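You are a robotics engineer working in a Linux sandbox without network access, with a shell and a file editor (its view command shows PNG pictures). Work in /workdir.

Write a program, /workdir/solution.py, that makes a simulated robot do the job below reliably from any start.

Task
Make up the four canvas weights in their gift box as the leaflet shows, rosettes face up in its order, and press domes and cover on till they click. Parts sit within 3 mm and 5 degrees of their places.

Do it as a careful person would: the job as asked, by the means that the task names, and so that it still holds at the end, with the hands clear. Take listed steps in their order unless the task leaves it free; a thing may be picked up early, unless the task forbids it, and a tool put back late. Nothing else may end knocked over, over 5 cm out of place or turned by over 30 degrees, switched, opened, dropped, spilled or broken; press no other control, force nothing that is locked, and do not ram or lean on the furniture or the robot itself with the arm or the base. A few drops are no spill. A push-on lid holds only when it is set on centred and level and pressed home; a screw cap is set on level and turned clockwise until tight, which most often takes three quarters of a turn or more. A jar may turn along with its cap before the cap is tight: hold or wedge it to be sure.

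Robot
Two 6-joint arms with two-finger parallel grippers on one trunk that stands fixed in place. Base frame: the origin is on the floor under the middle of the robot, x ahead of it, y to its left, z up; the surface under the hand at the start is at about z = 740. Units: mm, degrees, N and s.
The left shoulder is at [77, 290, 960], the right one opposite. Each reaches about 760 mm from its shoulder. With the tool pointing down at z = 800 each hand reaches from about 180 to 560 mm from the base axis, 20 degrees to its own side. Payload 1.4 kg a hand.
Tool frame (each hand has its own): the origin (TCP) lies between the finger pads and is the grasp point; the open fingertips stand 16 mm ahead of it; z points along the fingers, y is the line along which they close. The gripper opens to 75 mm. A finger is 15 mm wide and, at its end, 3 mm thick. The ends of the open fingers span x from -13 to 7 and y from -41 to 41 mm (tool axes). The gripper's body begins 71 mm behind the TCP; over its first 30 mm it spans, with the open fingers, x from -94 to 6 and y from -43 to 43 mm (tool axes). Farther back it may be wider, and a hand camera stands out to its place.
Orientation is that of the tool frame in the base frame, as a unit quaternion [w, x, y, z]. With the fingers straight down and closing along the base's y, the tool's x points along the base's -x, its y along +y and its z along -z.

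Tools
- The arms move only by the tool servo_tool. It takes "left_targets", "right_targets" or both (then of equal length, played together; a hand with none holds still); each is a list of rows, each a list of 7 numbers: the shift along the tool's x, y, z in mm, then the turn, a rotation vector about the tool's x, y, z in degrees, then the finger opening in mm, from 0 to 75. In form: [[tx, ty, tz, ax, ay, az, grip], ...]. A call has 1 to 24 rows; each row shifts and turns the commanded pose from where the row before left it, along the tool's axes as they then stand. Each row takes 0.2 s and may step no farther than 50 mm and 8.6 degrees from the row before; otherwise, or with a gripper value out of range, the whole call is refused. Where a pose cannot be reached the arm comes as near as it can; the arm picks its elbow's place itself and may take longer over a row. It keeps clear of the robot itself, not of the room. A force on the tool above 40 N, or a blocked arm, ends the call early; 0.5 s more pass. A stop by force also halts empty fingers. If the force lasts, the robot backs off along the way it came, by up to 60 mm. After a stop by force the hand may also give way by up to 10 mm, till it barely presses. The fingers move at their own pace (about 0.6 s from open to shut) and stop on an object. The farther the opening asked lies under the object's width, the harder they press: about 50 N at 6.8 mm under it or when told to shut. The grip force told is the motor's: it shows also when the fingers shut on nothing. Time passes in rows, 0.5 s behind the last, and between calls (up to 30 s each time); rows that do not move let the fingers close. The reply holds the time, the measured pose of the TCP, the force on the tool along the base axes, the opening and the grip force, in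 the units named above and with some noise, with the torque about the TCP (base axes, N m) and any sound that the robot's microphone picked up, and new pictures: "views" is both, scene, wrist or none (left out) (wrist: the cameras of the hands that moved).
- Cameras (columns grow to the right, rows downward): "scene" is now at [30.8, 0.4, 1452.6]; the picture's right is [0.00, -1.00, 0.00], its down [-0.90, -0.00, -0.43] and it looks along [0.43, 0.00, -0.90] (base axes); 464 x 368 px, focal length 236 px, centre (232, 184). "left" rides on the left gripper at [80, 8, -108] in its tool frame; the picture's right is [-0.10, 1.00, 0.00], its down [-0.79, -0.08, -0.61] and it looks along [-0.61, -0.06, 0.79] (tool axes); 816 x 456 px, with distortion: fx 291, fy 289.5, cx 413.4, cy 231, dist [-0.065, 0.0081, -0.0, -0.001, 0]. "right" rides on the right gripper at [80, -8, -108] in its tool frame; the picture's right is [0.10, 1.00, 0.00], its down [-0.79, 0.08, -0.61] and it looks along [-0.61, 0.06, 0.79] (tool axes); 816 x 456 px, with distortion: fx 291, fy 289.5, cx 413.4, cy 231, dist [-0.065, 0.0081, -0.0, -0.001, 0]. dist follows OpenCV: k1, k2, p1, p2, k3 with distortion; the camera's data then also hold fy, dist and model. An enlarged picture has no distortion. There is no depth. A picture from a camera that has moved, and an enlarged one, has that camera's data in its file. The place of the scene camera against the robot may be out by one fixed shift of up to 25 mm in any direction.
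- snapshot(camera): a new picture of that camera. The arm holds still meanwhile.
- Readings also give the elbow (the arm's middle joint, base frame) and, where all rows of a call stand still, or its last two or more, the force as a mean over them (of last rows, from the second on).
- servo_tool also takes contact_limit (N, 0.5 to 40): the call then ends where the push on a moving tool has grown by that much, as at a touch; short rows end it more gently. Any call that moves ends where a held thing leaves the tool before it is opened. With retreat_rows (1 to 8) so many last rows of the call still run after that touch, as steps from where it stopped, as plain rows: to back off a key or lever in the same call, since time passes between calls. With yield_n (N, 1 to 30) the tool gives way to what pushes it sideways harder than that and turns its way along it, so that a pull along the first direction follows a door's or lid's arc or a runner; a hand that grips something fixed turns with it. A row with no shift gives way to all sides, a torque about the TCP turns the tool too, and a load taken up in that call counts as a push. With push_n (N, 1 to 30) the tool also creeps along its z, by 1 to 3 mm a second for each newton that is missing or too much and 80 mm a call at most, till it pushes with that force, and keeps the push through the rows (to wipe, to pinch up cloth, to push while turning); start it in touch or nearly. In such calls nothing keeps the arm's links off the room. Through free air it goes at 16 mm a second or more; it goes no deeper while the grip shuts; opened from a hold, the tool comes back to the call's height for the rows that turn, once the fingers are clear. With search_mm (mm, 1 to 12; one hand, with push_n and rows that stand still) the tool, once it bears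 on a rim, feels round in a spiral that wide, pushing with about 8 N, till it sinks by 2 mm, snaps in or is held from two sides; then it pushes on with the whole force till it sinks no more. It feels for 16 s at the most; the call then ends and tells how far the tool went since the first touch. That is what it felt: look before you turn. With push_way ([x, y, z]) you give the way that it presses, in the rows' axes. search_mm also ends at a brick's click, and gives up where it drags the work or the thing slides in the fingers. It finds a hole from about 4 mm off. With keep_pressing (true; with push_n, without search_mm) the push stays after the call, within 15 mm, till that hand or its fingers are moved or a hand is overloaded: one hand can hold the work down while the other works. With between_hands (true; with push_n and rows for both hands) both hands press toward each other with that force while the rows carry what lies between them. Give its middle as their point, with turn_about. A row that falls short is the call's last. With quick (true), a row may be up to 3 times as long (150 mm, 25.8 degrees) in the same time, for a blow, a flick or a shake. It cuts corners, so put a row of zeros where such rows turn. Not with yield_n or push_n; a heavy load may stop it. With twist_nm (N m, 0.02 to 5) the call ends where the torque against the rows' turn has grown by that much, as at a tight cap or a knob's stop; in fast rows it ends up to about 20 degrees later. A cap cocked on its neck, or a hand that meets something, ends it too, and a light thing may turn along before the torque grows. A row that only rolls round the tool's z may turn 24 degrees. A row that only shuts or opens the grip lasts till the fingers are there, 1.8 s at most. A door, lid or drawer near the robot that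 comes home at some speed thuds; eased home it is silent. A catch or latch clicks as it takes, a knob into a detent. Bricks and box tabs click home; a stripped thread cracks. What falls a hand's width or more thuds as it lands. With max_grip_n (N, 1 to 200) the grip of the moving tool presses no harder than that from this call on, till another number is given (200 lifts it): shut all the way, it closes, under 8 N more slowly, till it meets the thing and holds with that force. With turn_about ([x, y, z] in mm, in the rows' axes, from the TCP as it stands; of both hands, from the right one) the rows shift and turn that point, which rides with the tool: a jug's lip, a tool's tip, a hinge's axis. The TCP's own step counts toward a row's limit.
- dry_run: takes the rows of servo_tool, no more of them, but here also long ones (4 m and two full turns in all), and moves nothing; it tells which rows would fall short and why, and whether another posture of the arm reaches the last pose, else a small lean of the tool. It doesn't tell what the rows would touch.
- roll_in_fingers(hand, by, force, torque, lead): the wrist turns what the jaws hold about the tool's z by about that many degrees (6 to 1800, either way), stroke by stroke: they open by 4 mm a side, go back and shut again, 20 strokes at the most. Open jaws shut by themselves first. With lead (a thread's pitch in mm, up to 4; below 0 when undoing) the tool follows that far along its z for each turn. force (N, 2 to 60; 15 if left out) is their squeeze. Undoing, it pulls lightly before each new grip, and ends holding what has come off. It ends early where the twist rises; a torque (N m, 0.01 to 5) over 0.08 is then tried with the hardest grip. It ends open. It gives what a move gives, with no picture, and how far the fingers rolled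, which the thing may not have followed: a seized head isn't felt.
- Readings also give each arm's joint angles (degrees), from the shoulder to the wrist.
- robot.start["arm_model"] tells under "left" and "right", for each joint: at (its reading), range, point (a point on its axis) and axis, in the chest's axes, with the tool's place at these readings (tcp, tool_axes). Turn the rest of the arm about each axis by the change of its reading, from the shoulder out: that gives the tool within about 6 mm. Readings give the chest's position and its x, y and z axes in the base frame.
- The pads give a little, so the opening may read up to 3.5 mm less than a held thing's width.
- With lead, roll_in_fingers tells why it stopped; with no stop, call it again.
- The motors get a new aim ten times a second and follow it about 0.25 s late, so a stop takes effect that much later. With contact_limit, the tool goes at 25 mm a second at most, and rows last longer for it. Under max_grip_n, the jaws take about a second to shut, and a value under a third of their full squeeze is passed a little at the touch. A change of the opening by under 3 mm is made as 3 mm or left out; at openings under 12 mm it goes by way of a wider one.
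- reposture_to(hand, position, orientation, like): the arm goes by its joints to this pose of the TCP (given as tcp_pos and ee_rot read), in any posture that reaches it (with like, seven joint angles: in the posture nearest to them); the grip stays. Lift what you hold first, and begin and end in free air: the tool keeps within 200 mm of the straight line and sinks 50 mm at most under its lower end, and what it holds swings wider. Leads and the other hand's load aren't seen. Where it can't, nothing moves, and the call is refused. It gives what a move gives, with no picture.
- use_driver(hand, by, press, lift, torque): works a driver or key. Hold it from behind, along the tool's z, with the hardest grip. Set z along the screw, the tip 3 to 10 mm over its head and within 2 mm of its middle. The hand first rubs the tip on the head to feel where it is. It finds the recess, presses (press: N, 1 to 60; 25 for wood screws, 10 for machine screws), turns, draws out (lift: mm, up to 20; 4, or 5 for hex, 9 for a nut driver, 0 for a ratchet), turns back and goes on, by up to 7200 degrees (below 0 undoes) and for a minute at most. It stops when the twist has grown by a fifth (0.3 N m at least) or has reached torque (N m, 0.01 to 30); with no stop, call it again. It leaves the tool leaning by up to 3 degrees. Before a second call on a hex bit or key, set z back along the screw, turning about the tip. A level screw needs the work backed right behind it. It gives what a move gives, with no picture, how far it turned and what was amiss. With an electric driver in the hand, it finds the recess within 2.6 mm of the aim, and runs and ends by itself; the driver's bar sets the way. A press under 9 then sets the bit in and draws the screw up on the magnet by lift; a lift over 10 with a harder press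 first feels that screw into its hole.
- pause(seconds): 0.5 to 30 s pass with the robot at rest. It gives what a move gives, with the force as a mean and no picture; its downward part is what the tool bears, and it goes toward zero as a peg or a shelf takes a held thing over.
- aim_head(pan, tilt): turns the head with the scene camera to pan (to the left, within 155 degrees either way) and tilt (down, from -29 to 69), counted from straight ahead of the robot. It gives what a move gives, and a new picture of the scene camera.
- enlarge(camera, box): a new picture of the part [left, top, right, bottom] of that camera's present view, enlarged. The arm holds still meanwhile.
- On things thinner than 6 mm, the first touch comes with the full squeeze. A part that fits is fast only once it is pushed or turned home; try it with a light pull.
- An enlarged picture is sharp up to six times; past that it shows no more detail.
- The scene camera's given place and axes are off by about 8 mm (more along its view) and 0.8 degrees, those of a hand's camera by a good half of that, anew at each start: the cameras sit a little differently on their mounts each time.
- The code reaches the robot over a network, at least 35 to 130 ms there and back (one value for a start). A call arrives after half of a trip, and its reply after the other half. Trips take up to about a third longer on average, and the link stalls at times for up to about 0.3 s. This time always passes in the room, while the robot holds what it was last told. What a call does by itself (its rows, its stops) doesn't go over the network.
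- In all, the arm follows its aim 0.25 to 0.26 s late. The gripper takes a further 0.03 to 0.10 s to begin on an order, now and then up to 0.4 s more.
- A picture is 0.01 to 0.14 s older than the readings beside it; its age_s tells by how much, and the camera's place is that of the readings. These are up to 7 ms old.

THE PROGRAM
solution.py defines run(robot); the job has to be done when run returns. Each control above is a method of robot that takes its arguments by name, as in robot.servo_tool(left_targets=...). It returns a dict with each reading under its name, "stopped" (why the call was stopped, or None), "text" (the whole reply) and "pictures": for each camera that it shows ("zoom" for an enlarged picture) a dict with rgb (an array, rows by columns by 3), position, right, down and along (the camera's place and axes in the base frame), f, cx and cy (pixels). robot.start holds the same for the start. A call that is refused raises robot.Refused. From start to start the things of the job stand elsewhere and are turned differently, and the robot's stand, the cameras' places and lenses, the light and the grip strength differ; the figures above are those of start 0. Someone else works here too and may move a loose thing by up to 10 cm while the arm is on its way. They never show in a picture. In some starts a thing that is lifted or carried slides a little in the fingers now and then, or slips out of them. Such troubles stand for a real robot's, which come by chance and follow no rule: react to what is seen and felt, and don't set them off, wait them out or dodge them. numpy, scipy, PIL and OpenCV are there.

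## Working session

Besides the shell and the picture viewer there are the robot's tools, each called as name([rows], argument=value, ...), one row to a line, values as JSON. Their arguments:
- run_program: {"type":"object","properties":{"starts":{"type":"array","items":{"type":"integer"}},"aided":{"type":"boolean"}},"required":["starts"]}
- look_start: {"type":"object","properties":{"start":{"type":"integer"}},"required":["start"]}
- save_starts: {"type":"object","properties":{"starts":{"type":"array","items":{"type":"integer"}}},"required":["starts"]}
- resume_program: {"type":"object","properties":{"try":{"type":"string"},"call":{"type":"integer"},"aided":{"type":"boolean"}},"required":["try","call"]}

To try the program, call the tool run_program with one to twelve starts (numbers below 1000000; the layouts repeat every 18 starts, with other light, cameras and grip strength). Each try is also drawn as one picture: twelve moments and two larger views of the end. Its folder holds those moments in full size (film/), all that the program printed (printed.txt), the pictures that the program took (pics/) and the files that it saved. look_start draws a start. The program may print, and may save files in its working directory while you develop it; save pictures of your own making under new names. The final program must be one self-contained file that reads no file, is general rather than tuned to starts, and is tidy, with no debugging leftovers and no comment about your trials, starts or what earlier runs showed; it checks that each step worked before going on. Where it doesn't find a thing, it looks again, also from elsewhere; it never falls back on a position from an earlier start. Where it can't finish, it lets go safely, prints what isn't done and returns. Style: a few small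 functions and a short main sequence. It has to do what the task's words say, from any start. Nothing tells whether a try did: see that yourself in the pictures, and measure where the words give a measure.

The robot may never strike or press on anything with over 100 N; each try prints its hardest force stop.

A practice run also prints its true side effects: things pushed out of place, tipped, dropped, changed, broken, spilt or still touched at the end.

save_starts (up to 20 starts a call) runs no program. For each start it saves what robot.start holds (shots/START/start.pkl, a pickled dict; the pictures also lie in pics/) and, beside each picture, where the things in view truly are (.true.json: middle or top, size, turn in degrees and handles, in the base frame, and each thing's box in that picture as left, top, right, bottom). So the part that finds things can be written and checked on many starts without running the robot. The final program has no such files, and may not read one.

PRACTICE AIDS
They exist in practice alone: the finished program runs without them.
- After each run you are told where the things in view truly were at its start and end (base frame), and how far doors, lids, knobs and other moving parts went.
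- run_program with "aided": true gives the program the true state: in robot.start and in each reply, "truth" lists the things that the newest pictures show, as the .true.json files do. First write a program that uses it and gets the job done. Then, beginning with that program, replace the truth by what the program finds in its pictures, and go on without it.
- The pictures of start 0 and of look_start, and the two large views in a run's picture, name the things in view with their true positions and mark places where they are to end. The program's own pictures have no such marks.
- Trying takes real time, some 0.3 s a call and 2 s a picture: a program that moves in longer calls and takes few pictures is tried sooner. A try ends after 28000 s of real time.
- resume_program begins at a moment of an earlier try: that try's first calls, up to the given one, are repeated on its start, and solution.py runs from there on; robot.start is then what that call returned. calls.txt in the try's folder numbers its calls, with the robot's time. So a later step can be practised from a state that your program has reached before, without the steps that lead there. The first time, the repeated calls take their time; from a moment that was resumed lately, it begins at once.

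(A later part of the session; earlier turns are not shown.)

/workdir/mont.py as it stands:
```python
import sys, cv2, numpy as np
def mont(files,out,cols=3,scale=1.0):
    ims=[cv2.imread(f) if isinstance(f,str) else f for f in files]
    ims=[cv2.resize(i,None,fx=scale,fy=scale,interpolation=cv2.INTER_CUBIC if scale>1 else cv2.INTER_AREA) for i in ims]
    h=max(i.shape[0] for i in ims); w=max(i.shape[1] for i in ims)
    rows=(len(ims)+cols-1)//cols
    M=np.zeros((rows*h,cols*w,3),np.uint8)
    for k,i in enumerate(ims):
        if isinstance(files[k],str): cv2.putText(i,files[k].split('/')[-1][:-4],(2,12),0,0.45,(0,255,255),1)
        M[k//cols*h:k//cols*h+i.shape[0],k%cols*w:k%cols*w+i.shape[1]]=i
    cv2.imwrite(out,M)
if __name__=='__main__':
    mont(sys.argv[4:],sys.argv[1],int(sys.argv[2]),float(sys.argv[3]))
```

```bash
cd /workdir; cat src/g_job.py
```

```text
# ---------------------------------------------------------------- getting ready

def box_on_chart(chart, shape, before=np.eye(4)):
    """The box's pose on a chart of the head camera, the same way round as before."""
    box = find_box(chart)
    if box is None:
        raise Trouble("the box is not in sight")
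    box = box @ pose(turn=UP * 180 * (box[:3, 0] @ before[:3, 0] < 0))
    box = align(chart, shape, box @ variations((24, 24, 30, 0, 0, 2), (1.5, 1.5, 10, 1, 1, 1)), step=2)
    return fit(chart, shape, box, (10, 10, 15, 0.5, 0.5, 2), reaches=(3, 2, 2, 2))[0]


def box_by_dots(view, box, order):
    """The box's pose from its coloured dots, in a view that may be some degrees out."""
    chart = Map([view], box[:2, 3] - 190, box[:2, 3] + 190)
    dots, pixels = [], []
    for colour, x in zip(order, POCKETS):
        for _, T in chart.peaks(chart.share(colour, 0, 12, 10) * (chart.share("navy", 17, 26, 12) > 0.4), 0.55, 10)[:1]:
            dots.append((x, 0, 10))
            pixels.append(view.project(T[:3, 3]))
    if len(dots) < 3:
        return None

    def misses(x):
        return np.r_[(view.project(apply(box @ pose(x[:3], x[3:]), dots)) - pixels).ravel() / 3, x / (15, 15, 15, 2.5, 2.5, 2.5)]
    x = least_squares(misses, np.zeros(6), loss="soft_l1").x
    return box @ pose(x[:3], x[3:])


def lookout(arm, table, point, roll, tilt):
    """A pose well above the table from which the hand's camera faces the point, or None."""
    azimuth = azimuth_of(point - arm.pivots[0]) + roll
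    for distance in (230, 280, 330):
        T = hand_pose((0, 0, 0), azimuth, tilt)
        T[:3, 3] = point + 35 * heading(azimuth) - apply(T, CAMERA + distance * np.array([-0.61, 0, 0.79]))
        T[2, 3] = max(T[2, 3], TABLE + 75)
        if arm.strain(T) < 6 and table.clearance(apply(T, hand_points(75))) > 30:
            return T
    return None


def calibrate(arm, table, order, trust):
    """Looks at the box from several sides to learn the errors of the arm's readings."""
    sights, fingers = [], False
    for roll, tilt in ((0, 10), (45, 0), (25, 25), (-25, 25), (-45, 0), (0, -10), (20, 5), (-20, 5)):
        goal = lookout(arm, table, table.box[:3, 3], roll, tilt)
        if goal is None or fingers and len(sights) > 5:
            continue
        arm.travel(goal, TABLE + 75)
        fingers = fingers or arm.find_fingers()
        view = arm.look(apply(table.box, list(product((-160, 160), (-70, 70), (0, 16)))))
        arm.white = view.table_colour() if arm.white is None else arm.white
        box = box_by_dots(view, table.box, order) if fingers else None
        if box is None:
            continue
        box = align(view, BOX, box @ variations((3, 3, 9, 4, 0, 0), (1.5, 1.5, 1.5, 2, 1, 1)), step=1.5)
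        box, support = fit(view, BOX, box, (20, 20, 20, 4, 4, 4), reaches=(3, 2, 1.5, 1, 0.7, 0.5))
        note(sup=support); show(view, [(BOX, box)], "cal")  #D
        if support > 0.6:
            sights.append((arm.q, inv(arm.tip) @ box))
            table.box = arm.calibrate(sights, table.box, trust)
    note(arm.side, off=arm.offsets, stand=twist(arm.stand), mount=twist(arm.mount), end=True)  #D
    return len(sights) > 2


class Job:
    def __init__(self, robot):
        self.arms = [Arm(robot, side) for side in ("left", "right")]
        self.table = Table(robot)
        self.order = self.load = None

    def use(self, arm):
        """Takes every other arm out of the way."""
        for other in self.arms:
            if other is not arm:
                other.park()
        return arm

    def get_ready(self):
        """Finds the box, reads its order of colours, calibrates the arms and maps the table."""
        table = self.table
        self.use(None)
        chart = table.head_chart(table.head_pictures())
        seen = box_on_chart(chart, BOX)
        for _ in range(4):
            self.order = [max(COLOURS, key=lambda colour: chart.tinted(colour, apply(seen, circle(7, 10, x)[:, :3]))) for x in POCKETS]
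            note(self.order, seen[:3, 3], end=True)  #D
            table.box = level(seen, TABLE)
            table.find_leaflet(chart)
            arms = sorted(self.arms, key=lambda arm: norm(arm.pivots[0, :2] - seen[:2, 3]))
            done = all(calibrate(self.use(arm), table, self.order, trust) for arm, trust in zip(arms, (30, 0.5)))
            self.use(None)
            pictures = table.head_pictures()
            chart = table.head_chart(pictures)
            before, seen = seen, box_on_chart(chart, BOX, seen)
            if done and norm(apply(seen, BOX.points) - apply(before, BOX.points), axis=1).max() < 3:
                table.correction = level(table.box) @ inv(level(seen))
                return self.map_table(table.head_chart(pictures))
        raise Trouble("the hands' cameras do not make out the box")

    def map_table(self, chart):
        table = self.table
        table.chart = chart
        table.find_leaflet(chart)
        table.loose = table.find_parts(chart)
        table.cover = table.find_cover(chart)
        note("map", " ".join("%s%d,%d" % (p.name[:2], *p.T[:2, 3]) for p in table.loose), end=True)  #D

    def survey(self):
        """Maps the table anew with the arms out of the way."""
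        table = self.table
        self.use(None)
        chart = table.head_chart(table.head_pictures())
        seen = box_on_chart(chart, table.assembly(), table.box)
        note(BOX=(seen - table.box)[:3, 3])  #D
        if norm(apply(seen, BOX.points) - apply(table.box, BOX.points), axis=1).max() > 5:
            table.box = level(seen, TABLE)
        self.map_table(chart)

    def recover(self, trouble):
        """Frees the hand, unless it still carries something, and takes stock."""
        note("TROUBLE", trouble, end=True)  #D
        if self.load and not self.load.in_fingers():
            self.load = None
        for arm in self.arms:
            if arm.opening == 0 and not (self.load and self.load.arm is arm):
                arm.grip(min(75, arm.width + 10))
        self.survey()

    # ---- round parts

    def install(self, name, pocket):
        """Puts a round part in its place and makes sure that it sits there."""
        table = self.table
        for _ in range(12):
            try:
                if not self.load and sum(part.name == name for part in table.loose) < table.wanted(name):
                    if self.confirm(name, pocket):
                        return table.placed.append(Part(name, table.seat(name, pocket)))
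                    self.survey()
                if not self.load:
                    self.fetch(name, pocket)
                self.deliver(pocket)
            except Trouble as trouble:
                self.recover(trouble)
        raise Trouble(f"the {name} part does not get into its place")

    def over_seat(self, name, pocket):
        return (self.table.box @ self.table.seat(name, pocket))[:3, 3] + UP * KINDS[name].rim

    def fetch(self, name, pocket):
        """Picks up the part of this name that is easiest to bring to the pocket."""
        table, goal = self.table, self.over_seat(name, pocket)
        parts = sorted((part for part in table.loose if part.name == name), key=lambda part: part.T[1, 3])
        others = [self.over_seat(name, x)[1] for x in POCKETS[POCKETS.index(pocket):]]
        if not parts:
            raise Trouble(f"no {name} part is in sight")
        part = parts[min(sorted(others).index(goal[1]), len(parts) - 1)]
        plan = table.plan(self.arms, part, goal, relay=15)
        note("==", name, pocket, plan.arm and plan.arm.side, plan.cost, plan.tilt, int(plan.azimuth), end=True)  #D
        if plan.arm is None:
            raise Trouble(f"the {name} part is out of reach")
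        self.pick(plan, part)

    def locate(self, arm, part, reach):
        """Measures a loose part that lies within reach of where it is thought to be."""
        shape, others = part.kind.shape, [(self.table.assembly(), self.table.box)]
        view = arm.look(around(part.T[:3, 3], part.kind.radius + reach + 8))
        T = align(view, shape, level(part.T) @ variations((reach, reach, min(reach, 4), 0, 0, 0), 1), others)
        T, support = fit(view, shape, T, (3, 3, 1.5, 0.3, 0.3, 0.01), others)
        looks = likeness(view, part.name, T)
        note(loc=(T - part.T)[:3, 3], z=T[2, 3] - TABLE, sup=support, looks=looks); show(view, [(shape, T)], part.name, others)  #D
        if support < 0.4 or looks < 0.5:
            raise Trouble(f"the {part.name} part is not where it was")
        part.T = level(T)

    def pick(self, plan, part):
        """Grips a part and lifts it."""
        arm, kind = self.use(plan.arm), part.kind

        def hand(height):
            return hand_pose(part.T[:3, 3] + UP * height, plan.azimuth, plan.tilt)
        grip = kind.grip if part.T[2, 3] > TABLE + 8 else max(kind.grip, 0.5 + 5.5 * np.sin(np.radians(abs(plan.tilt))))
        arm.opening = 2 * kind.radius + 18
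        arm.travel(hand(kind.height + 20), CARRY)
        self.locate(arm, part, 18)
        arm.settle(hand(kind.height + 6), (3, 3))
        for _ in range(3):
            arm.settle(hand(grip), (1.5, kind.leeway))
            self.locate(arm, part, 3)
            miss = arm.tip[:3, 3] - hand(grip)[:3, 3]
            if norm(miss[:2]) < 2.5 and abs(miss[2]) < kind.leeway + 0.4:
                break
        if norm(miss[:2]) > 4 or abs(miss[2]) > kind.leeway + 1.2:
            raise Trouble(f"the fingers do not get round the {part.name} part")
        arm.grip(0, GRIP)
        note(miss=miss, w=arm.width, end=True)  #D
        load = Load(arm, part, pose(part.T[:3, 3], UP * plan.azimuth), plan.tilt)
        load.check()
        self.load = load
        self.table.loose.remove(part)
        arm.glide(raised(hand(grip), 15), step=5)
        load.measure()

    def deliver(self, pocket):
        """Lets the carried part into its seat, or sets it down where it can be gripped better."""
        load, table = self.load, self.table
        part, arm = load.part, self.use(load.arm)
        plan = table.grip_at(arm, load.tilt, part.kind, self.over_seat(part.name, pocket))
        load.tries += 1
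        if plan.cost > 15 or load.tries > 2 or load.crooked():
            return self.set_down(self.over_seat(part.name, pocket))

        def place():
            return pose(self.over_seat(part.name, pocket) + DEV.get("off", 0), UP * plan.azimuth)
        arm.travel(load.hand(raised(place(), 18)), CARRY)
        for attempt in range(8):
            view = arm.look(around(place()[:3, 3], 50, 15, 25))
            load.measure(view)
            table.track_box(view, load.shapes())
            table.track_shell(view, pocket, load.shapes())
            miss = load.T[:3, 3] - place()[:3, 3]
            note(miss=miss, end=True); show(view, load.shapes() + [(table.assembly(), table.box)], "lower")  #D
            if norm(miss[:2]) < 0.8 + 0.12 * attempt and miss[2] < 3.2:
                return self.let_go()
            arm.settle(load.hand(raised(place(), 1.7)), (0.7, 1.1), [load.held[:3, 3]])
        raise Trouble(f"the {part.name} part does not come to rest over its seat")

    def set_down(self, goal=None):
        """Puts the carried part on a bare place from which it can be brought to goal."""
        load, table, options = self.load, self.table, []
        for spot in table.free_spots():
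            plan = table.grip_at(load.arm, load.tilt, load.part.kind, spot)
            if plan.cost < np.inf:
                onward = 0 if goal is None else table.plan(self.arms, Part(load.part.name, pose(spot)), goal).cost
                options.append((plan.cost + min(onward, 50), *spot, plan.azimuth))
            if options and (min(options)[0] < 2 or len(options) > 10):
                break
        if not options:
            raise Trouble(f"there is no room to set the {load.part.name} part down")
        _, *spot, azimuth = min(options)
        note("== down", np.array(spot), min(options)[0], end=True)  #D
        hand = hand_pose(spot, azimuth, load.tilt)
        hand[:3, 3] += spot - (hand @ load.held)[:3, 3]
        hand[2, 3] += TABLE + 1 - apply(hand @ load.held, load.part.kind.shape.points)[:, 2].min()
        load.arm.travel(raised(hand, 12), CARRY)
        load.arm.settle(hand, (3, 1.2))
        load.check()
        table.loose.append(Part(load.part.name, pose(spot)))
        self.let_go()

    def let_go(self):
        arm, self.load = self.load.arm, None
        arm.grip(min(75, arm.width + 10))
        arm.rise(25)

    def confirm(self, name, pocket):
        """Sees to it that a part lying at its seat sits home in it. False if there is none."""
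        table, kind = self.table, KINDS[name]
        nearest = sorted(self.arms, key=lambda arm: norm(arm.tip[:3, 3] - table.box[:3, 3]))
        there = Part(name, pose(self.over_seat(name, pocket)))
        plan = min(table.plan(nearest[:1], there), table.plan(nearest[1:], there), key=lambda plan: plan.cost + 6 * nearest.index(plan.arm or nearest[1]))
        if plan.arm is None:
            raise Trouble("the box is out of reach")
        arm = self.use(plan.arm)

        def hand(T, height=0):
            return hand_pose(apply(T, UP * kind.height) + UP * height, plan.azimuth, plan.tilt)
        for _ in range(5):
            arm.opening = 75
            above = hand(table.box @ table.seat(name, pocket), 24)
            arm.travel(above, above[2, 3] if norm(arm.tip[:2, 3] - above[:2, 3]) < 20 else CARRY)
            T = self.inspect(arm, name, pocket)
            if T is None:
                return False
            seat = table.box @ table.seat(name, pocket)
            astray = inv(seat) @ T
            if norm(astray[:2, 3]) > 2.5 or astray[2, 3] > kind.proud or lean_of(astray) > 4.5:
                way = heading(azimuth_of((seat - T)[:3, 3]))
                rub(arm, pose(-19 * way * (name == "shell")) @ hand(T), way * (3 + norm(astray[:2, 3])))
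            elif name != "dome" or press_home(arm, hand(T)):
                return True
        raise Trouble(f"the {name} part does not go home")

    def inspect(self, arm, name, pocket):
        """The pose of the part that lies at this seat, or None."""
        table, shape = self.table, KINDS[name].shape
        view = arm.look(around(self.over_seat(name, pocket), 50, 15, 25))
        table.track_box(view, [(shape, table.box @ table.seat(name, pocket))])
        seat, others = table.box @ table.seat(name, pocket), [(table.assembly(), table.box)]
        rim = KINDS[name].rim
        cocked = align(view, shape, raised(seat, 0.75 * rim) @ variations((8, 8, 0.6 * rim, 12, 12, 0), (1, 1, 0.2 * rim, 6, 6, 1)), others)
        fits = [fit(view, shape, T, (2, 2, 2, 4, 4, 0.01), others) for T in (seat, cocked)]
        T = fits[0][0] if fits[0][1] > min(0.6, fits[1][1] - 0.1) else fits[1][0]
        looks = max(likeness(view, name, T), likeness(view, name, seat))
        note(*[x for F, s in fits for x in ("RES", twist(inv(seat) @ F)[:5], s)], looks=looks, end=True); show(view, [(shape, T), others[0]], "res")  #D
        return T if looks > 0.4 else None


class Load:
    """A thing between the fingers; held is its pose in the frame of the fingertips."""

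    def __init__(self, arm, part, T, tilt):
        self.arm, self.part, self.tilt, self.tries = arm, part, tilt, 0
        self.held = inv(arm.tip) @ T
        self.held[1, 3] = 0
        self.first = self.held

    @property
    def T(self):
        return self.arm.tip @ self.held

    def hand(self, T):
        """The pose of the fingertips that puts the thing at T."""
        return T @ inv(self.held)

    def shapes(self):
        return [(self.part.kind.shape, self.T)]

    def in_fingers(self):
        return abs(self.arm.width + 1 - 2 * self.part.kind.radius) < 3.5

    def check(self):
        if not self.in_fingers():
            raise Trouble(f"the {self.part.name} part is not in the fingers")

    def crooked(self):
        return lean_of(inv(self.first) @ self.held) > 14

    def measure(self, view=None):
        """Measures how the thing sits between the fingers."""
        self.check()
        shape = self.part.kind.shape
        view = view or self.arm.look(around(self.T[:3, 3], 40, 10, 25))
        best = (self.T, 0.0)
        for reach in ((0, 0, 0, 0, 0, 0), (3, 0, 4, 0, 6, 0), (14, 0, 14, 0, 42, 0)):
            if best[1] < (0.8 if reach[0] < 5 else 0.55):
                T = align(view, shape, self.T @ variations(reach, (1, 1, 1, 1, 3, 1)))
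                best = max(best, fit(view, shape, T, (2, 0.4, 2, 0.4, 3, 0.01)), key=lambda found: found[1])
        note(held=twist(inv(self.T) @ best[0])[[0, 1, 2, 4]], sup=best[1])  #D
        if best[1] < 0.4:
            show(view, [(shape, best[0])], "lost")  #D
            raise Trouble(f"the {self.part.name} part cannot be made out in the fingers")
        self.held = inv(self.arm.tip) @ best[0]


def touch(arm, goal):
    """Sets the fingertips lightly on something."""
    arm.grip(12)
    arm.settle(raised(goal, 6), (1.5, 2.5))
    arm.lean_on([raised(goal, 3), goal, goal], 4)


def rub(arm, goal, way):
    """Slides what lies under the fingertips along this way."""
    touch(arm, goal)
    arm.lean_on([pose(way * share) @ goal for share in (0.3, 0.6, 0.9, 1.2, 1.4, 1.4)], 4)
    note("rub", way, arm.tip[:3, 3] - goal[:3, 3], arm.force, end=True)  #D
    arm.rise(20)


def press_home(arm, goal):
    """Presses on a part harder and harder until it clicks."""
    snaps = arm.snaps
    touch(arm, goal)
    for force in range(8, 33, 3):
        if arm.snaps == snaps:
            arm.lean_on([goal] * 3, force)
            note(force, arm.force[2])  #D
    note(arm.tip[:3, 3] - goal[:3, 3], end=True)  #D
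    arm.lean_on([goal] * 2, 2)
    arm.glide(raised(goal, 25), step=8)
    return arm.snaps > snaps


def likeness(view, name, T):
    """How much of a part's own colour the view shows where the part would be."""
    tint, radius, z = {"shell": ("purple", 19.6, 20), "slug": ("grey", 9, 12), "dome": ("gold", 23.5, 11)}.get(name, (name, 15, 5))
    points = apply(T, circle(radius, z)[:, :3])
    if name == "dome":
        points = points[np.argsort(norm(points - view.T[:3, 3], axis=1))[:30]]
    return view.tinted(tint, points)


GRIP = 20
```

```bash
cd /workdir; cat xdev.py; echo ------; cat exp19.py; echo -----; cat dv.py; echo ----; cat m_raw.py; echo ----; cat m_ov.py; ls runs; df -h /workdir | tail -1
```

```text
import pickle
np.set_printoptions(precision=1,suppress=True,linewidth=200)
NSAVE=[0];DEV={};LINE=[];LOG=open('log.txt','a') if __name__!='dv' else None
def fmt(v):
    if isinstance(v,np.ndarray): return '['+' '.join('%.1f'%x for x in v.ravel())+']'
    if isinstance(v,(float,np.floating)): return '%.2f'%v
    return str(v)[:150]
def note(*a,end=False,**k):
    LINE.extend([fmt(x) for x in a]+['%s=%s'%(n,fmt(v)) for n,v in k.items()])
    if end:
        if LOG: LOG.write('%d| '%NSAVE[0]+' '.join(LINE)+'\n');LOG.flush()
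        else: print(' '.join(LINE))
        LINE.clear()
def show(view,items,name,others=()):
    im=cv2.cvtColor(view.image.clip(0,255).astype(np.uint8),cv2.COLOR_RGB2BGR);NSAVE[0]+=1
    if not LOG: return
    pickle.dump(dict(view={k:v for k,v in view.__dict__.items() if k not in('image','free')},rgb=cv2.imencode('.jpg',im,[1,96])[1],free=cv2.imencode('.png',view.free.astype(np.uint8))[1],T=[T for _,T in items],others=[T for _,T in others]),open('v%03d_%s.pkl'%(NSAVE[0],name),'wb'))
    for k,(shape,T) in enumerate(items):
        _,u,_=outline(view,shape,T,[o for j,o in enumerate(items) if j!=k]+list(others))
        for q in u: cv2.circle(im,(int(q[0]*16),int(q[1]*16)),10,[(0,255,0),(0,255,255),(255,255,0)][k%3],-1,cv2.LINE_AA,4)
    cv2.imwrite('v%03d_%s.jpg'%(NSAVE[0],name),im)
def loadview(f):
    d=pickle.load(open(f,'rb'));v=View.__new__(View);v.__dict__.update(d['view']);v.image=cv2.imdecode(d['rgb'],1)[...,::-1].astype(np.float32);v.free=cv2.imdecode(d['free'],0).astype(np.float32);return v,d['T'],d['others']
def extra(r): return {q[:25]:v for q,v in r.items() if not q.startswith(('left_','right_','chest','head','arm_model')) and 'joints allow' not in q and q not in('text','truth','pictures','time') and v is not None}
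class Counted:
    def __init__(s,robot,n=0): s.r=robot;s.n=n;s.start=robot.start;s.Refused=robot.Refused
    def __getattr__(s,k):
        def f(**a): s.n+=1;return getattr(s.r,k)(**a)
        return f
def checkpoint(job,label=''):
    t=job.table;n=t.robot.n
    d=dict(n=n,arms=[{k:v for k,v in a.__dict__.items() if k not in('robot','reply')} for a in job.arms],order=job.order,head=t.head.__dict__,
      table={k:v for k,v in t.__dict__.items() if k not in('robot','head','chart','loose','placed')},loose=[(p.name,p.T) for p in t.loose],placed=[(p.name,p.T) for p in t.placed])
    pickle.dump(d,open('ck%04d_%s.pkl'%(n,label),'wb'))
def restore(robot,f):
    d=pickle.load(open(f,'rb'));robot=Counted(robot,d['n']);job=Job.__new__(Job);job.arms=[];job.order=d['order'];job.robot=robot;job.load=None
    for s in d['arms']: a=Arm.__new__(Arm);a.__dict__.update(s);a.robot=robot;a.snaps=0;job.arms.append(a)
    t=job.table=Table.__new__(Table);t.__dict__.update(d['table']);t.robot=robot;t.head=View.__new__(View);t.head.__dict__.update(d['head']);t.chart=None
    t.loose=[Part(*p) for p in d['loose']];t.placed=[Part(*p) for p in d['placed']];return job
------
import glob
def run(robot):
    job=restore(robot,glob.glob('/workdir/runs/028_start15/ck*shell.pkl')[0]);t=job.table
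    dl=job.deliver
    def deliver(p):
        try: dl(p)
        finally: DEV['off']=0
    job.deliver=deliver
    for stage in ('slug','disc','dome'):
        for k,x in enumerate(POCKETS):
            name=job.order[k] if stage=='disc' else stage
            DEV['off']=heading(100*k+40*len(stage))*{'disc':(2,3,4,5),'slug':(0,0,1.5,2),'dome':(0,2,3,5)}[stage][k]
            job.install(name,x)
        checkpoint(job,stage)
-----
import glob,json,pickle,sys,time
exec(''.join(open(f).read() for f in sorted(glob.glob('/workdir/src/*.py')))+open('/workdir/xdev.py').read())
from mont import mont
def loadpic(png):
    d=json.load(open(png[:-4]+'.json'));d['rgb']=cv2.imread(png)[...,::-1].copy();return d
def true_things(s): 
    out={}
    for c in ('scene','left','right'):
        for t in json.load(open('/workdir/shots/%d/pics/000_%s.true.json'%(s%18,c)))['things']: out[tuple(t['centre'])]=t
    return list(out.values())
----
from dv import *
ims=[]
for f in sys.argv[4:]:
    v,Ts,_=loadview(f);im=(255*(v.image[...,::-1]/255.)**.7).astype(np.uint8);k=int(sys.argv[2]);c=v.project(apply(Ts[0],(0,0,8))).astype(int) if Ts else v.size//2
    x0,y0=np.clip(c-k,0,np.maximum(v.size-2*k,0));im=cv2.resize(im[y0:y0+2*k,x0:x0+2*k],None,fx=float(sys.argv[3]),fy=float(sys.argv[3]),interpolation=cv2.INTER_CUBIC);cv2.putText(im,f.split('/')[-1][:-4],(2,12),0,.45,(0,255,255),1);ims.append(im)
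mont(ims,'/tmp/m.jpg',int(sys.argv[1]))
----
from dv import *
ims=[]
for f in sys.argv[3:]:
    im=cv2.imread(f);im=(255*(im/255.)**.6).astype(np.uint8);h,w=im.shape[:2];k=int(sys.argv[2]);im=im[:,max(0,w//2-k):w//2+k];cv2.putText(im,f.split('/')[-1][:-4],(2,12),0,.45,(0,255,255),1);ims.append(im)
mont(ims,'/tmp/m.jpg',int(sys.argv[1]))
002_start1
003_start16
004_start16
005_start16
006_start16
007_start16
008_start10
008_start15
009_start15
009_start3
010_start3
011_start15
012_start16
013_start16
014_start16
015_start16
016_start15
017_start18
017_start19
017_start20
017_start21
017_start22
017_start27
017_start29
017_start30
017_start32
017_start35
018_start15
019_start15
020_start15
021_start15
022_start15
023_start15
024_start15
025_start15
026_start15
027_start15
028_start15
029_start15
030_start15
/dev/vda        252G  2.4G   79G   3% /
```

```bash
cd /workdir; ls runs/030_start15 | head -150 | tr '\n' ' '; echo; cut -c1-260 runs/030_start15/log.txt | head -120
```

```text
calls.txt ck0432_slug.pkl ck0580_disc.pkl film film.png log.txt pics printed.txt solution.py v001_slug.jpg v001_slug.pkl v002_slug.jpg v002_slug.pkl v003_slug.jpg v003_slug.pkl v004_lower.jpg v004_lower.pkl v005_lower.jpg v005_lower.pkl v006_lower.jpg v006_lower.pkl v007_res.jpg v007_res.pkl v008_slug.jpg v008_slug.pkl v009_slug.jpg v009_slug.pkl v010_lower.jpg v010_lower.pkl v011_lower.jpg v011_lower.pkl v012_lower.jpg v012_lower.pkl v013_lower.jpg v013_lower.pkl v014_lower.jpg v014_lower.pkl v015_lower.jpg v015_lower.pkl v016_res.jpg v016_res.pkl v017_res.jpg v017_res.pkl v018_slug.jpg v018_slug.pkl v019_slug.jpg v019_slug.pkl v020_lower.jpg v020_lower.pkl v021_lower.jpg v021_lower.pkl v022_lower.jpg v022_lower.pkl v023_lower.jpg v023_lower.pkl v024_lower.jpg v024_lower.pkl v025_lower.jpg v025_lower.pkl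 v026_lower.jpg v026_lower.pkl v027_lower.jpg v027_lower.pkl v028_lower.jpg v028_lower.pkl v029_lower.jpg v029_lower.pkl v030_res.jpg v030_res.pkl v031_slug.jpg v031_slug.pkl v032_slug.jpg v032_slug.pkl v033_lower.jpg v033_lower.pkl v034_lower.jpg v034_lower.pkl v035_lower.jpg v035_lower.pkl v036_lower.jpg v036_lower.pkl v037_res.jpg v037_res.pkl v038_blue.jpg v038_blue.pkl v039_blue.jpg v039_blue.pkl v040_lower.jpg v040_lower.pkl v041_lower.jpg v041_lower.pkl v042_lower.jpg v042_lower.pkl v043_res.jpg v043_res.pkl v044_green.jpg v044_green.pkl v045_green.jpg v045_green.pkl v046_green.jpg v046_green.pkl v047_lower.jpg v047_lower.pkl v048_lower.jpg v048_lower.pkl v049_lower.jpg v049_lower.pkl v050_res.jpg v050_res.pkl v051_yellow.jpg v051_yellow.pkl v052_yellow.jpg v052_yellow.pkl v053_yellow.jpg v053_yellow.pkl v054_lower.jpg v054_lower.pkl v055_lower.jpg v055_lower.pkl v056_res.jpg v056_res.pkl v057_red.jpg v057_red.pkl v058_red.jpg v058_red.pkl v059_lower.jpg v059_lower.pkl v060_lower.jpg v060_lower.pkl v061_lower.jpg v061_lower.pkl v062_res.jpg v062_res.pkl v063_dome.jpg v063_dome.pkl v064_dome.jpg v064_dome.pkl v065_dome.jpg v065_dome.pkl v066_lower.jpg v066_lower.pkl v067_lower.jpg v067_lower.pkl v068_res.jpg v068_res.pkl v069_dome.jpg v069_dome.pkl v070_dome.jpg v070_dome.pkl v071_lower.jpg 
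0| == slug -84 right 0.14 0 57
3| loc=[-0.6 -1.6 0.6] z=0.65 sup=0.77 looks=1.00 loc=[-1.6 0.9 0.4] z=1.02 sup=0.86 looks=1.00 loc=[-0.0 -0.5 0.2] z=1.22 sup=0.88 looks=1.00 miss=[0.4 0.4 -0.3] w=29.00
3| held=[0.1 -0.5 0.4 0.2] sup=0.88 held=[-0.4 -0.3 0.3 -0.0] sup=0.91 box=0.80 moved=[2.1 -1.2 -0.5] shell=[-0.2 -0.1] s=0.74 miss=[-1.0 -1.1 15.5]
4| held=[0.1 0.1 0.1 -0.2] sup=0.92 box=0.81 moved=[-1.1 1.2 0.3] shell=[-0.2 -0.2] s=0.75 miss=[1.5 -0.5 -0.0]
5| held=[-0.2 0.1 0.3 0.1] sup=0.93 box=0.82 moved=[-0.4 -0.1 0.2] shell=[-0.2 -0.2] s=0.81 miss=[0.4 0.6 1.8]
6| box=0.80 moved=[2.7 -1.4 -0.0] RES [-0.3 0.3 0.9 -1.5 -1.8] 0.75 RES [-1.7 1.3 2.2 0.9 1.6] 0.77 looks=1.00
7| == slug -28 left 0.72 0 -19
9| loc=[-2.6 0.3 -0.9] z=-0.87 sup=0.75 looks=1.00 loc=[-0.8 0.7 1.1] z=0.24 sup=0.80 looks=1.00 miss=[0.5 -0.9 -0.6] w=29.00
9| held=[0.2 -0.0 0.1 0.9] sup=0.81 held=[-0.3 -0.4 1.1 -0.0] sup=0.81 box=0.64 moved=[-1.1 0.0 0.3] shell=[0.4 -0.1] s=0.74 miss=[-2.0 -1.9 17.0]
10| held=[-0.3 0.5 0.8 -0.5] sup=0.92 box=0.64 moved=[1.1 0.9 -0.0] shell=[0.0 -0.5] s=0.72 miss=[-1.3 -1.6 1.7]
11| held=[0.1 -0.3 0.5 0.4] sup=0.87 box=0.71 moved=[0.7 0.9 0.1] shell=[0.0 -0.6] s=0.76 miss=[-0.9 -1.4 2.2]
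12| held=[0.2 0.3 -0.4 -0.0] sup=0.92 box=0.70 moved=[0.6 0.4 -0.0] shell=[0.2 -0.6] s=0.74 miss=[-0.9 -1.3 2.3]
13| held=[0.0 -0.2 -0.1 -0.3] sup=0.92 box=0.63 moved=[-3.0 0.3 -0.2] shell=[0.8 -0.1] s=0.69 miss=[2.2 -0.4 1.8]
14| held=[-0.0 -0.2 0.6 -0.1] sup=0.88 box=0.70 moved=[-0.3 0.1 0.4] shell=[0.7 0.1] s=0.73 miss=[1.1 0.2 2.1]
15| box=0.61 moved=[-2.9 -1.6 -0.3] RES [-1.5 0.6 1.7 -1.8 3.9] 0.47 RES [-2.8 0.0 1.5 -9.3 10.2] 0.58 looks=1.00
16| rub [0.5 5.8 0.0] [-2.3 3.3 -1.6] [0.7 -2.5 7.0]
16| box=0.60 moved=[1.0 2.4 0.4] RES [0.3 0.2 0.8 -0.5 -0.5] 0.77 RES [2.0 0.0 3.7 5.5 0.2] 0.62 looks=1.00
17| == slug 28 left 2.17 20 -6
19| loc=[-1.3 3.8 0.3] z=0.32 sup=0.90 looks=1.00 loc=[0.0 0.2 0.2] z=0.53 sup=0.94 looks=0.95 miss=[1.3 -0.1 0.8] w=29.00
19| held=[-0.1 -0.0 0.4 0.1] sup=0.95 held=[-0.3 -0.8 0.4 0.5] sup=0.98 box=0.74 moved=[-2.3 -1.1 -0.6] shell=[-0.2 -0.2] s=0.74 miss=[-0.0 0.8 16.3]
20| held=[2.8 0.3 -2.0 -1.8] sup=0.80 box=0.71 moved=[4.6 -2.1 0.3] shell=[0.1 0.8] s=0.78 miss=[-1.6 -0.1 -0.8]
21| held=[-1.6 0.2 1.5 0.9] sup=0.98 box=0.69 moved=[-3.3 0.1 -0.4] shell=[0.4 0.3] s=0.73 miss=[1.8 0.9 3.4]
22| held=[-0.8 -0.1 -0.2 0.3] sup=0.95 box=0.65 moved=[-1.3 -0.8 -0.5] shell=[0.0 -0.0] s=0.74 miss=[1.8 1.1 3.2]
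23| held=[0.1 0.4 0.1 0.2] sup=0.96 box=0.72 moved=[-0.7 -0.8 -0.2] shell=[-0.1 -0.1] s=0.73 miss=[2.1 0.6 3.1]
24| held=[0.3 0.1 -0.1 0.1] sup=0.98 box=0.72 moved=[-0.8 -1.4 -0.9] shell=[-0.2 -0.1] s=0.76 miss=[2.2 0.5 3.4]
25| held=[-0.1 -0.1 0.1 0.1] sup=0.97 box=0.70 moved=[-1.3 -1.6 -0.6] shell=[-0.2 -0.0] s=0.74 miss=[2.4 0.2 3.6]
26| held=[0.2 0.0 0.1 -0.1] sup=0.92 box=0.71 moved=[-2.0 -1.3 -1.4] shell=[-0.3 -0.0] s=0.77 miss=[2.6 0.0 4.0]
27| TROUBLE the slug part does not come to rest over its seat
27| BOX=[-0.2 2.2 3.3] map re552,-174 ye481,-107 gr551,-104 bl482,-177 do357,-189 do228,-277 do354,-319 do440,-335 sl283,302
27| held=[-0.8 -0.1 0.2 0.3] sup=0.93 box=0.73 moved=[-0.7 -0.5 0.5] shell=[-0.0 0.3] s=0.76 miss=[-3.9 1.1 14.8]
28| held=[0.1 -0.1 -0.1 -0.8] sup=0.82 box=0.74 moved=[1.1 -1.3 0.2] shell=[0.3 0.5] s=0.42 miss=[-0.4 0.3 1.9]
29| box=0.71 moved=[-3.3 1.0 0.6] RES [-0.1 0.8 0.4 -0.1 -1.3] 0.75 RES [2.4 2.1 4.6 -0.2 0.4] 0.68 looks=1.00
30| == slug 84 left 0.16 0 0
32| loc=[-6.2 -0.3 0.4] z=0.36 sup=0.84 looks=1.00 loc=[-0.7 -0.2 0.6] z=0.95 sup=0.84 looks=1.00 miss=[1.7 -0.0 -1.6] w=29.00
32| held=[0.1 0.3 0.4 0.7] sup=0.81 held=[-0.2 0.3 0.9 -0.2] sup=0.86 box=0.69 moved=[-1.4 0.2 -0.6] shell=[0.0 -0.0] s=0.66 miss=[-1.2 -0.7 16.8]
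33| held=[0.0 -0.4 0.2 -0.2] sup=0.91 box=0.68 moved=[1.5 0.0 -0.6] shell=[-0.2 -0.1] s=0.68 miss=[-0.0 -1.5 1.5]
34| held=[-0.0 -0.3 -0.0 -0.1] sup=0.90 box=0.63 moved=[-0.7 1.0 -0.1] shell=[0.1 -0.7] s=0.68 miss=[-0.1 -1.2 1.8]
35| held=[0.3 -0.1 -0.4 -0.1] sup=0.94 box=0.75 moved=[0.5 0.1 -0.1] shell=[0.2 -0.6] s=0.66 miss=[-0.1 -0.8 1.6]
36| box=0.58 moved=[-0.8 -1.5 -0.1] RES [0.0 1.1 0.4 -0.2 -0.7] 0.71 RES [2.2 2.5 4.3 -1.0 0.4] 0.63 looks=1.00
37| == blue -84 right 0.41 0 46
39| loc=[2.8 2.3 -1.0] z=13.03 sup=0.95 looks=1.00 loc=[-0.1 -0.4 0.7] z=13.76 sup=0.98 looks=1.00 miss=[0.8 1.0 -0.1] w=35.40
39| held=[0.7 -0.6 0.1 -0.0] sup=0.97 held=[0.1 0.0 0.4 -0.1] sup=0.91 box=0.74 moved=[1.2 -0.1 1.1] shell=[0.2 0.0] s=0.77 miss=[-0.6 0.6 14.5]
40| held=[-0.2 -0.2 -0.2 -0.0] sup=0.92 box=0.76 moved=[0.7 -0.3 -0.3] shell=[0.2 -0.0] s=0.74 miss=[-1.2 -0.6 1.9]
41| held=[0.1 0.2 0.1 0.1] sup=0.91 box=0.76 moved=[0.4 0.6 0.2] shell=[0.2 -0.1] s=0.78 miss=[0.1 0.2 2.0]
42| box=0.71 moved=[1.6 -2.8 0.1] RES [-0.4 0.3 1.2 -0.0 -1.8] 0.95 RES [1.2 0.1 0.9 0.1 -4.8] 0.79 looks=1.00
43| == green -28 right 2.64 20 21
46| loc=[2.4 0.3 -0.7] z=13.28 sup=0.99 looks=1.00 loc=[-0.6 2.2 0.3] z=13.55 sup=0.99 looks=0.99 loc=[0.2 -0.1 0.2] z=13.74 sup=0.98 looks=0.99 miss=[0.1 0.1 0.3] w=35.40
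46| held=[-0.0 -0.9 -0.7 -0.1] sup=1.00 held=[-0.8 0.4 -0.1 0.1] sup=0.91 box=0.75 moved=[-2.5 3.0 -1.0] shell=[0.6 -0.2] s=0.82 miss=[2.1 -3.6 16.9]
47| held=[1.1 -0.1 -0.6 1.7] sup=0.86 box=0.81 moved=[-0.0 0.3 -0.0] shell=[0.6 -0.2] s=0.84 miss=[0.7 1.2 1.7]
48| held=[-0.1 0.3 0.1 0.1] sup=0.86 box=0.80 moved=[0.2 -0.5 0.1] shell=[0.6 -0.2] s=0.77 miss=[-0.2 0.8 1.9]
49| box=0.78 moved=[-0.0 -0.7 0.8] RES [-0.5 0.3 1.6 -1.0 -2.0] 1.00 RES [0.5 -0.8 1.5 -4.9 0.5] 0.82 looks=1.00
50| == yellow 28 right 1.15 10 24
53| loc=[1.8 0.1 -1.0] z=13.01 sup=0.95 looks=1.00 loc=[-1.2 2.8 0.6] z=13.63 sup=1.00 looks=1.00 loc=[0.1 0.0 0.3] z=13.91 sup=0.97 looks=1.00 miss=[0.8 0.6 0.5] w=35.40
53| held=[0.2 -0.3 -0.4 0.0] sup=0.99 held=[-0.0 -0.3 -0.1 -0.1] sup=0.96 box=0.67 moved=[0.2 1.4 -0.9] shell=[0.1 0.5] s=0.75 miss=[4.1 -3.4 17.6]
54| held=[0.0 -0.2 0.0 -0.4] sup=0.99 box=0.71 moved=[0.2 -0.4 0.5] shell=[0.1 0.5] s=0.81 miss=[0.5 0.6 -0.1]
55| box=0.72 moved=[0.5 -1.8 0.1] RES [0.3 -0.1 0.9 -1.5 0.6] 0.67 RES [-1.4 -3.7 1.9 -7.3 3.9] 0.83 looks=0.91
56| == red 84 right 2.01 20 14
58| loc=[4.2 0.2 -1.2] z=12.84 sup=0.97 looks=0.99 loc=[-0.1 0.4 0.7] z=13.52 sup=0.99 looks=0.97 miss=[0.7 -0.6 -0.7] w=35.40
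58| held=[0.3 -0.8 -0.4 -0.1] sup=1.00 held=[-0.6 0.1 -0.3 0.3] sup=0.99 box=0.65 moved=[-0.9 2.2 -1.3] shell=[0.1 -0.5] s=0.79 miss=[1.3 -0.9 21.0]
59| held=[0.1 0.0 1.0 0.0] sup=1.00 box=0.69 moved=[0.7 -0.0 0.1] shell=[0.1 -0.4] s=0.79 miss=[-0.9 -0.2 3.4]
60| held=[0.2 -0.3 -0.3 -0.2] sup=1.00 box=0.75 moved=[-0.2 -0.4 0.3] shell=[0.0 -0.3] s=0.84 miss=[0.6 0.4 0.4]
61| box=0.72 moved=[2.0 -1.2 0.7] RES [-1.1 0.2 0.5 -0.7 -0.5] 0.75 RES [1.9 2.2 3.8 -0.1 -12.3] 0.78 looks=0.90
62| == dome -84 right 0.15 0 -5
65| loc=[2.7 -2.3 -1.2] z=-1.19 sup=0.74 looks=0.83 loc=[0.2 2.2 0.5] z=-0.73 sup=0.61 looks=0.68 loc=[0.7 0.2 -0.7] z=-1.42 sup=0.58 looks=0.62 miss=[-0.7 0.8 0.9] w=46.70
65| held=[-0.4 -0.8 -0.0 -1.4] sup=0.66 held=[0.2 -0.1 0.4 -0.5] sup=0.73 box=0.82 moved=[-0.6 -0.1 -0.5] shell=[-0.1 -0.4] s=0.78 miss=[2.4 0.9 19.3]
66| held=[-0.4 0.0 -0.3 0.2] sup=0.72 box=0.80 moved=[-0.8 -0.4 0.1] shell=[-0.2 -0.5] s=0.67 miss=[-0.1 -0.1 0.7]
67| box=0.78 moved=[1.3 0.4 0.2] RES [-0.1 -0.1 0.0 0.1 -0.6] 0.91 RES [-0.1 -0.1 0.1 0.3 -0.5] 0.92 looks=0.94
68| 8 9.80 11 13.90 14 17.40 17 18.60 heard=snap 20 23.60 [-1.6 -3.6 -4.1]
68| == dome -28 right 0.15 0 -3
70| loc=[1.8 -2.7 -1.4] z=-1.39 sup=0.79 looks=0.99 loc=[0.1 0.9 0.9] z=-0.53 sup=0.62 looks=0.79 miss=[0.4 -2.0 -1.6] w=46.90
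70| held=[0.3 -0.6 -0.4 -1.3] sup=0.71 held=[-0.3 0.5 0.2 -0.1] sup=0.73 box=0.70 moved=[0.2 -1.0 0.4] shell=[0.6 -0.2] s=0.82 miss=[-0.1 2.7 18.5]
71| held=[0.2 0.0 -0.5 -1.1] sup=0.79 box=0.74 moved=[0.3 -0.9 -0.0] shell=[0.7 -0.1] s=0.72 miss=[0.5 1.0 2.0]
72| held=[0.4 -0.4 0.3 -0.3] sup=0.78 box=0.70 moved=[0.3 0.9 0.4] shell=[0.9 -0.2] s=0.59 miss=[1.0 -0.4 1.0]
73| box=0.71 moved=[-0.4 0.9 -0.2] RES [0.0 -0.1 -0.2 0.3 -0.6] 0.91 RES [-0.1 -0.0 -0.0 0.4 -0.4] 0.90 looks=0.91
74| 8 9.40 11 14.30 14 15.90 heard=snap 17 20.00 [-1.7 -3.2 -3.5]
74| == dome 28 right 3.35 -12 7
76| loc=[-1.5 -3.5 0.3] z=0.35 sup=0.79 looks=0.80 loc=[0.2 0.4 0.8] z=1.10 sup=0.79 looks=0.73 miss=[0.6 -0.7 -1.5] w=47.10
76| held=[2.6 -0.3 -3.3 -4.0] sup=0.56 held=[-0.9 -0.2 -0.3 0.5] sup=0.63 box=0.72 moved=[-3.2 1.4 -1.7] shell=[0.6 0.3] s=0.78 miss=[1.6 -5.1 16.9]
77| held=[-0.4 -0.4 2.7 1.3] sup=0.78 box=0.78 moved=[0.1 -0.3 1.2] shell=[0.7 0.3] s=0.73 miss=[-1.0 0.2 2.6]
78| held=[-0.6 -0.3 0.5 1.7] sup=0.70 box=0.78 moved=[0.5 -0.8 0.1] shell=[0.7 0.3] s=0.80 miss=[-1.0 1.1 1.4]
79| held=[-0.0 0.2 0.2 0.5] sup=0.72 box=0.78 moved=[0.4 -0.6 -0.0] shell=[0.7 0.3] s=0.80 miss=[-0.2 0.5 2.5]
80| box=0.74 moved=[-0.4 0.1 0.3] RES [-0.5 0.2 -0.6 0.8 1.2] 0.80 RES [-0.4 0.3 -0.3 2.0 0.8] 0.85 looks=0.98
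81| 8 10.60 11 13.60 14 16.80 heard=snap 17 21.50 [-1.2 -5.5 -4.2]
81| == dome 84 right 2.15 20 20
85| loc=[2.6 -1.8 -2.6] z=-2.64 sup=0.61 looks=0.94 loc=[-1.0 2.8 0.9] z=-1.75 sup=0.56 looks=0.78 loc=[0.0 1.8 -0.2] z=-1.91 sup=0.58 looks=0.84 loc=[-0.2 2.1 -0.8] z=-2.70 sup=0.44 looks=0.79 TROUBLE the fingers do not get round the dome part
85| BOX=[3.4 -0.5 -2.7] map do356,-184
85| == dome 84 right 2.15 20 21
87| loc=[1.2 -0.0 -2.4] z=-2.36 sup=0.57 looks=0.90 loc=[-0.0 0.4 0.5] z=-1.87 sup=0.56 looks=0.79 miss=[-1.4 -0.6 -0.9] w=46.90
87| held=[0.2 -0.2 0.6 -2.6] sup=0.62 held=[-0.0 -0.1 0.1 0.2] sup=0.66 box=0.67 moved=[-2.4 2.2 -0.5] shell=[-0.0 -0.3] s=0.80 miss=[-0.9 -8.7 12.8]
88| held=[-0.5 -0.1 0.5 -0.5] sup=0.59 box=0.63 moved=[0.8 -0.0 -0.4] shell=[0.0 -0.0] s=0.78 miss=[-0.8 -0.8 0.5]
89| held=[0.8 -0.1 -0.8 -0.4] sup=0.60 box=0.69 moved=[0.5 -0.6 -0.4] shell=[0.0 0.1] s=0.84 miss=[1.3 1.9 2.5]
90| held=[-0.7 0.1 0.6 0.3] sup=0.58 box=0.70 moved=[-0.7 -0.0 0.3] shell=[0.1 0.3] s=0.79 miss=[0.6 -1.0 2.6]
91| held=[-0.4 0.2 0.3 0.3] sup=0.64 box=0.69 moved=[0.2 -0.3 0.3] shell=[0.2 0.3] s=0.75 miss=[-0.8 -0.2 2.5]
92| box=0.53 moved=[2.5 -1.0 -1.0] RES [-0.3 0.4 0.9 0.5 0.3] 0.45 RES [0.7 1.9 3.3 -6.4 0.2] 0.50 looks=0.23
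93| BOX=[-1.7 -0.1 0.9] map 
93| TROUBLE no dome part is in sight
93| BOX=[-1.7 -0.1 0.9] map 
93| box=0.68 moved=[-2.7 2.3 -0.2] RES [-0.2 0.0 0.8 -0.7 -0.6] 0.47 RES [2.0 0.7 0.7 -5.5 0.1] 0.49 looks=0.23
94| BOX=[1.1 -2.4 1.1] map 
94| TROUBLE no dome part is in sight
94| BOX=[1.1 -2.4 1.0] map 
94| box=0.63 moved=[-0.0 -0.5 0.1] RES [-0.7 0.4 1.4 0.0 -0.2] 0.54 RES [1.1 2.1 1.4 -5.9 0.9] 0.50 looks=0.23
95| BOX=[1.1 -1.9 1.0] map 
95| TROUBLE no dome part is in sight
95| BOX=[1.2 -1.9 0.7] map 
95| box=0.63 moved=[-0.2 0.0 0.2] RES [-0.2 0.3 0.4 0.6 0.4] 0.51 RES [1.4 2.0 1.2 -6.3 0.7] 0.45 looks=0.24
96| BOX=[1.3 -1.9 0.8] map 
96| TROUBLE no dome part is in sight
96| BOX=[1.3 -1.9 0.7] map 
96| box=0.63 moved=[-0.2 0.1 -0.2] RES [-0.3 0.5 0.8 1.1 0.3] 0.50 RES [0.9 2.1 1.7 -5.7 0.8] 0.45 looks=0.24
97| BOX=[1.5 -2.0 0.9] map 
97| TROUBLE no dome part is in sight
97| BOX=[1.5 -2.0 1.0] map 
97| box=0.62 moved=[-0.0 -0.3 0.1] RES [-0.3 0.6 0.8 1.4 -0.1] 0.54 RES [1.7 1.0 0.9 -6.3 1.7] 0.45 looks=0.25
98| BOX=[1.6 -1.8 0.7] map 
98| TROUBLE no dome part is in sight
98| BOX=[1.5 -1.8 0.8] map 
98| box=0.62 moved=[0.5 -0.0 -0.1] RES [-0.5 0.4 1.2 -0.0 -0.1] 0.48 RES [0.9 2.1 1.7 -5.4 0.8] 0.40 looks=0.26
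99| BOX=[1.1 -1.8 0.8] map 
99| TROUBLE no dome part is in sight
```

```bash
cd /workdir; r=runs/030_start15; python3 m_raw.py 4 110 1.6 $r/v043_res.pkl $r/v050_res.pkl $r/v056_res.pkl $r/v062_res.pkl $r/v016_res.pkl $r/v017_res.pkl $r/v068_res.pkl $r/v093_res.pkl
```

```text
(no output)
```

View /tmp/m.jpg

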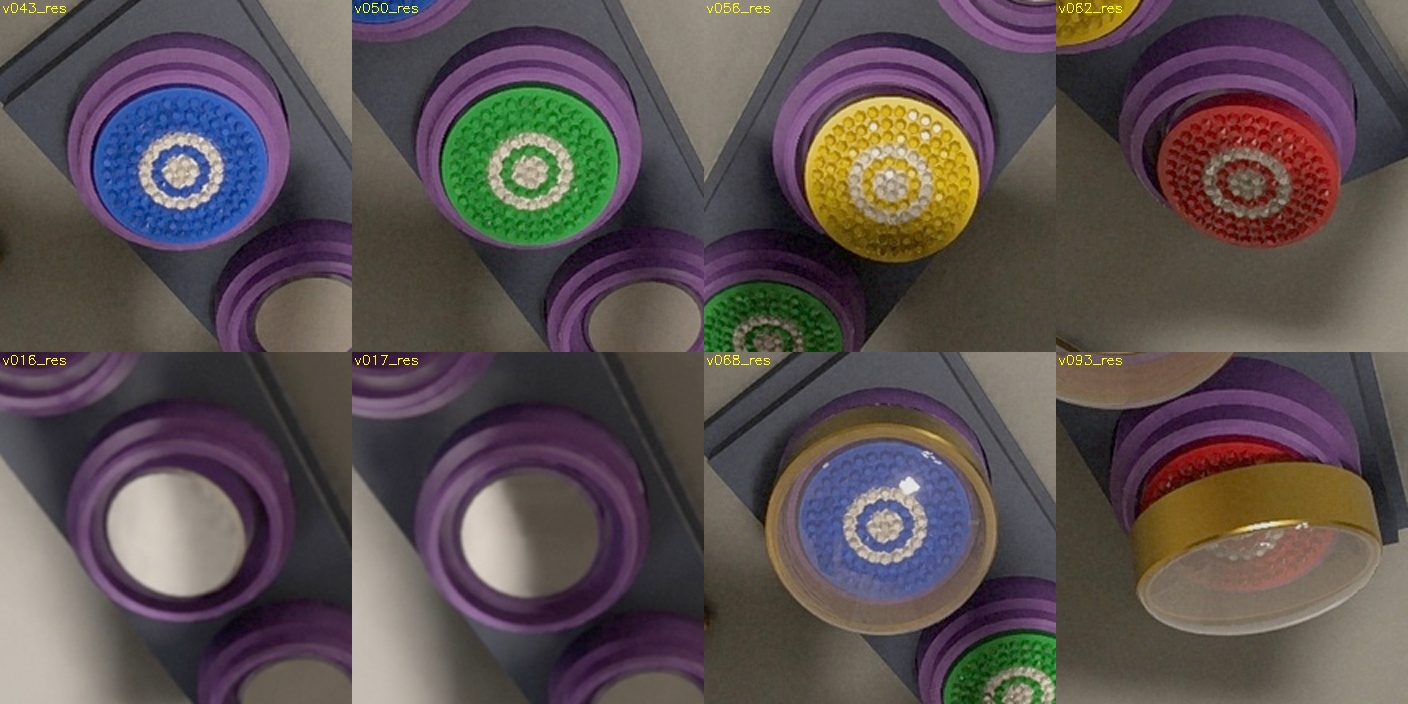

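```bash
cd /workdir; r=runs/030_start15; python3 m_ov.py 3 230 $r/v020_lower.jpg $r/v021_lower.jpg $r/v022_lower.jpg $r/v024_lower.jpg $r/v027_lower.jpg $r/v029_lower.jpg
```

```text
(no output)
```

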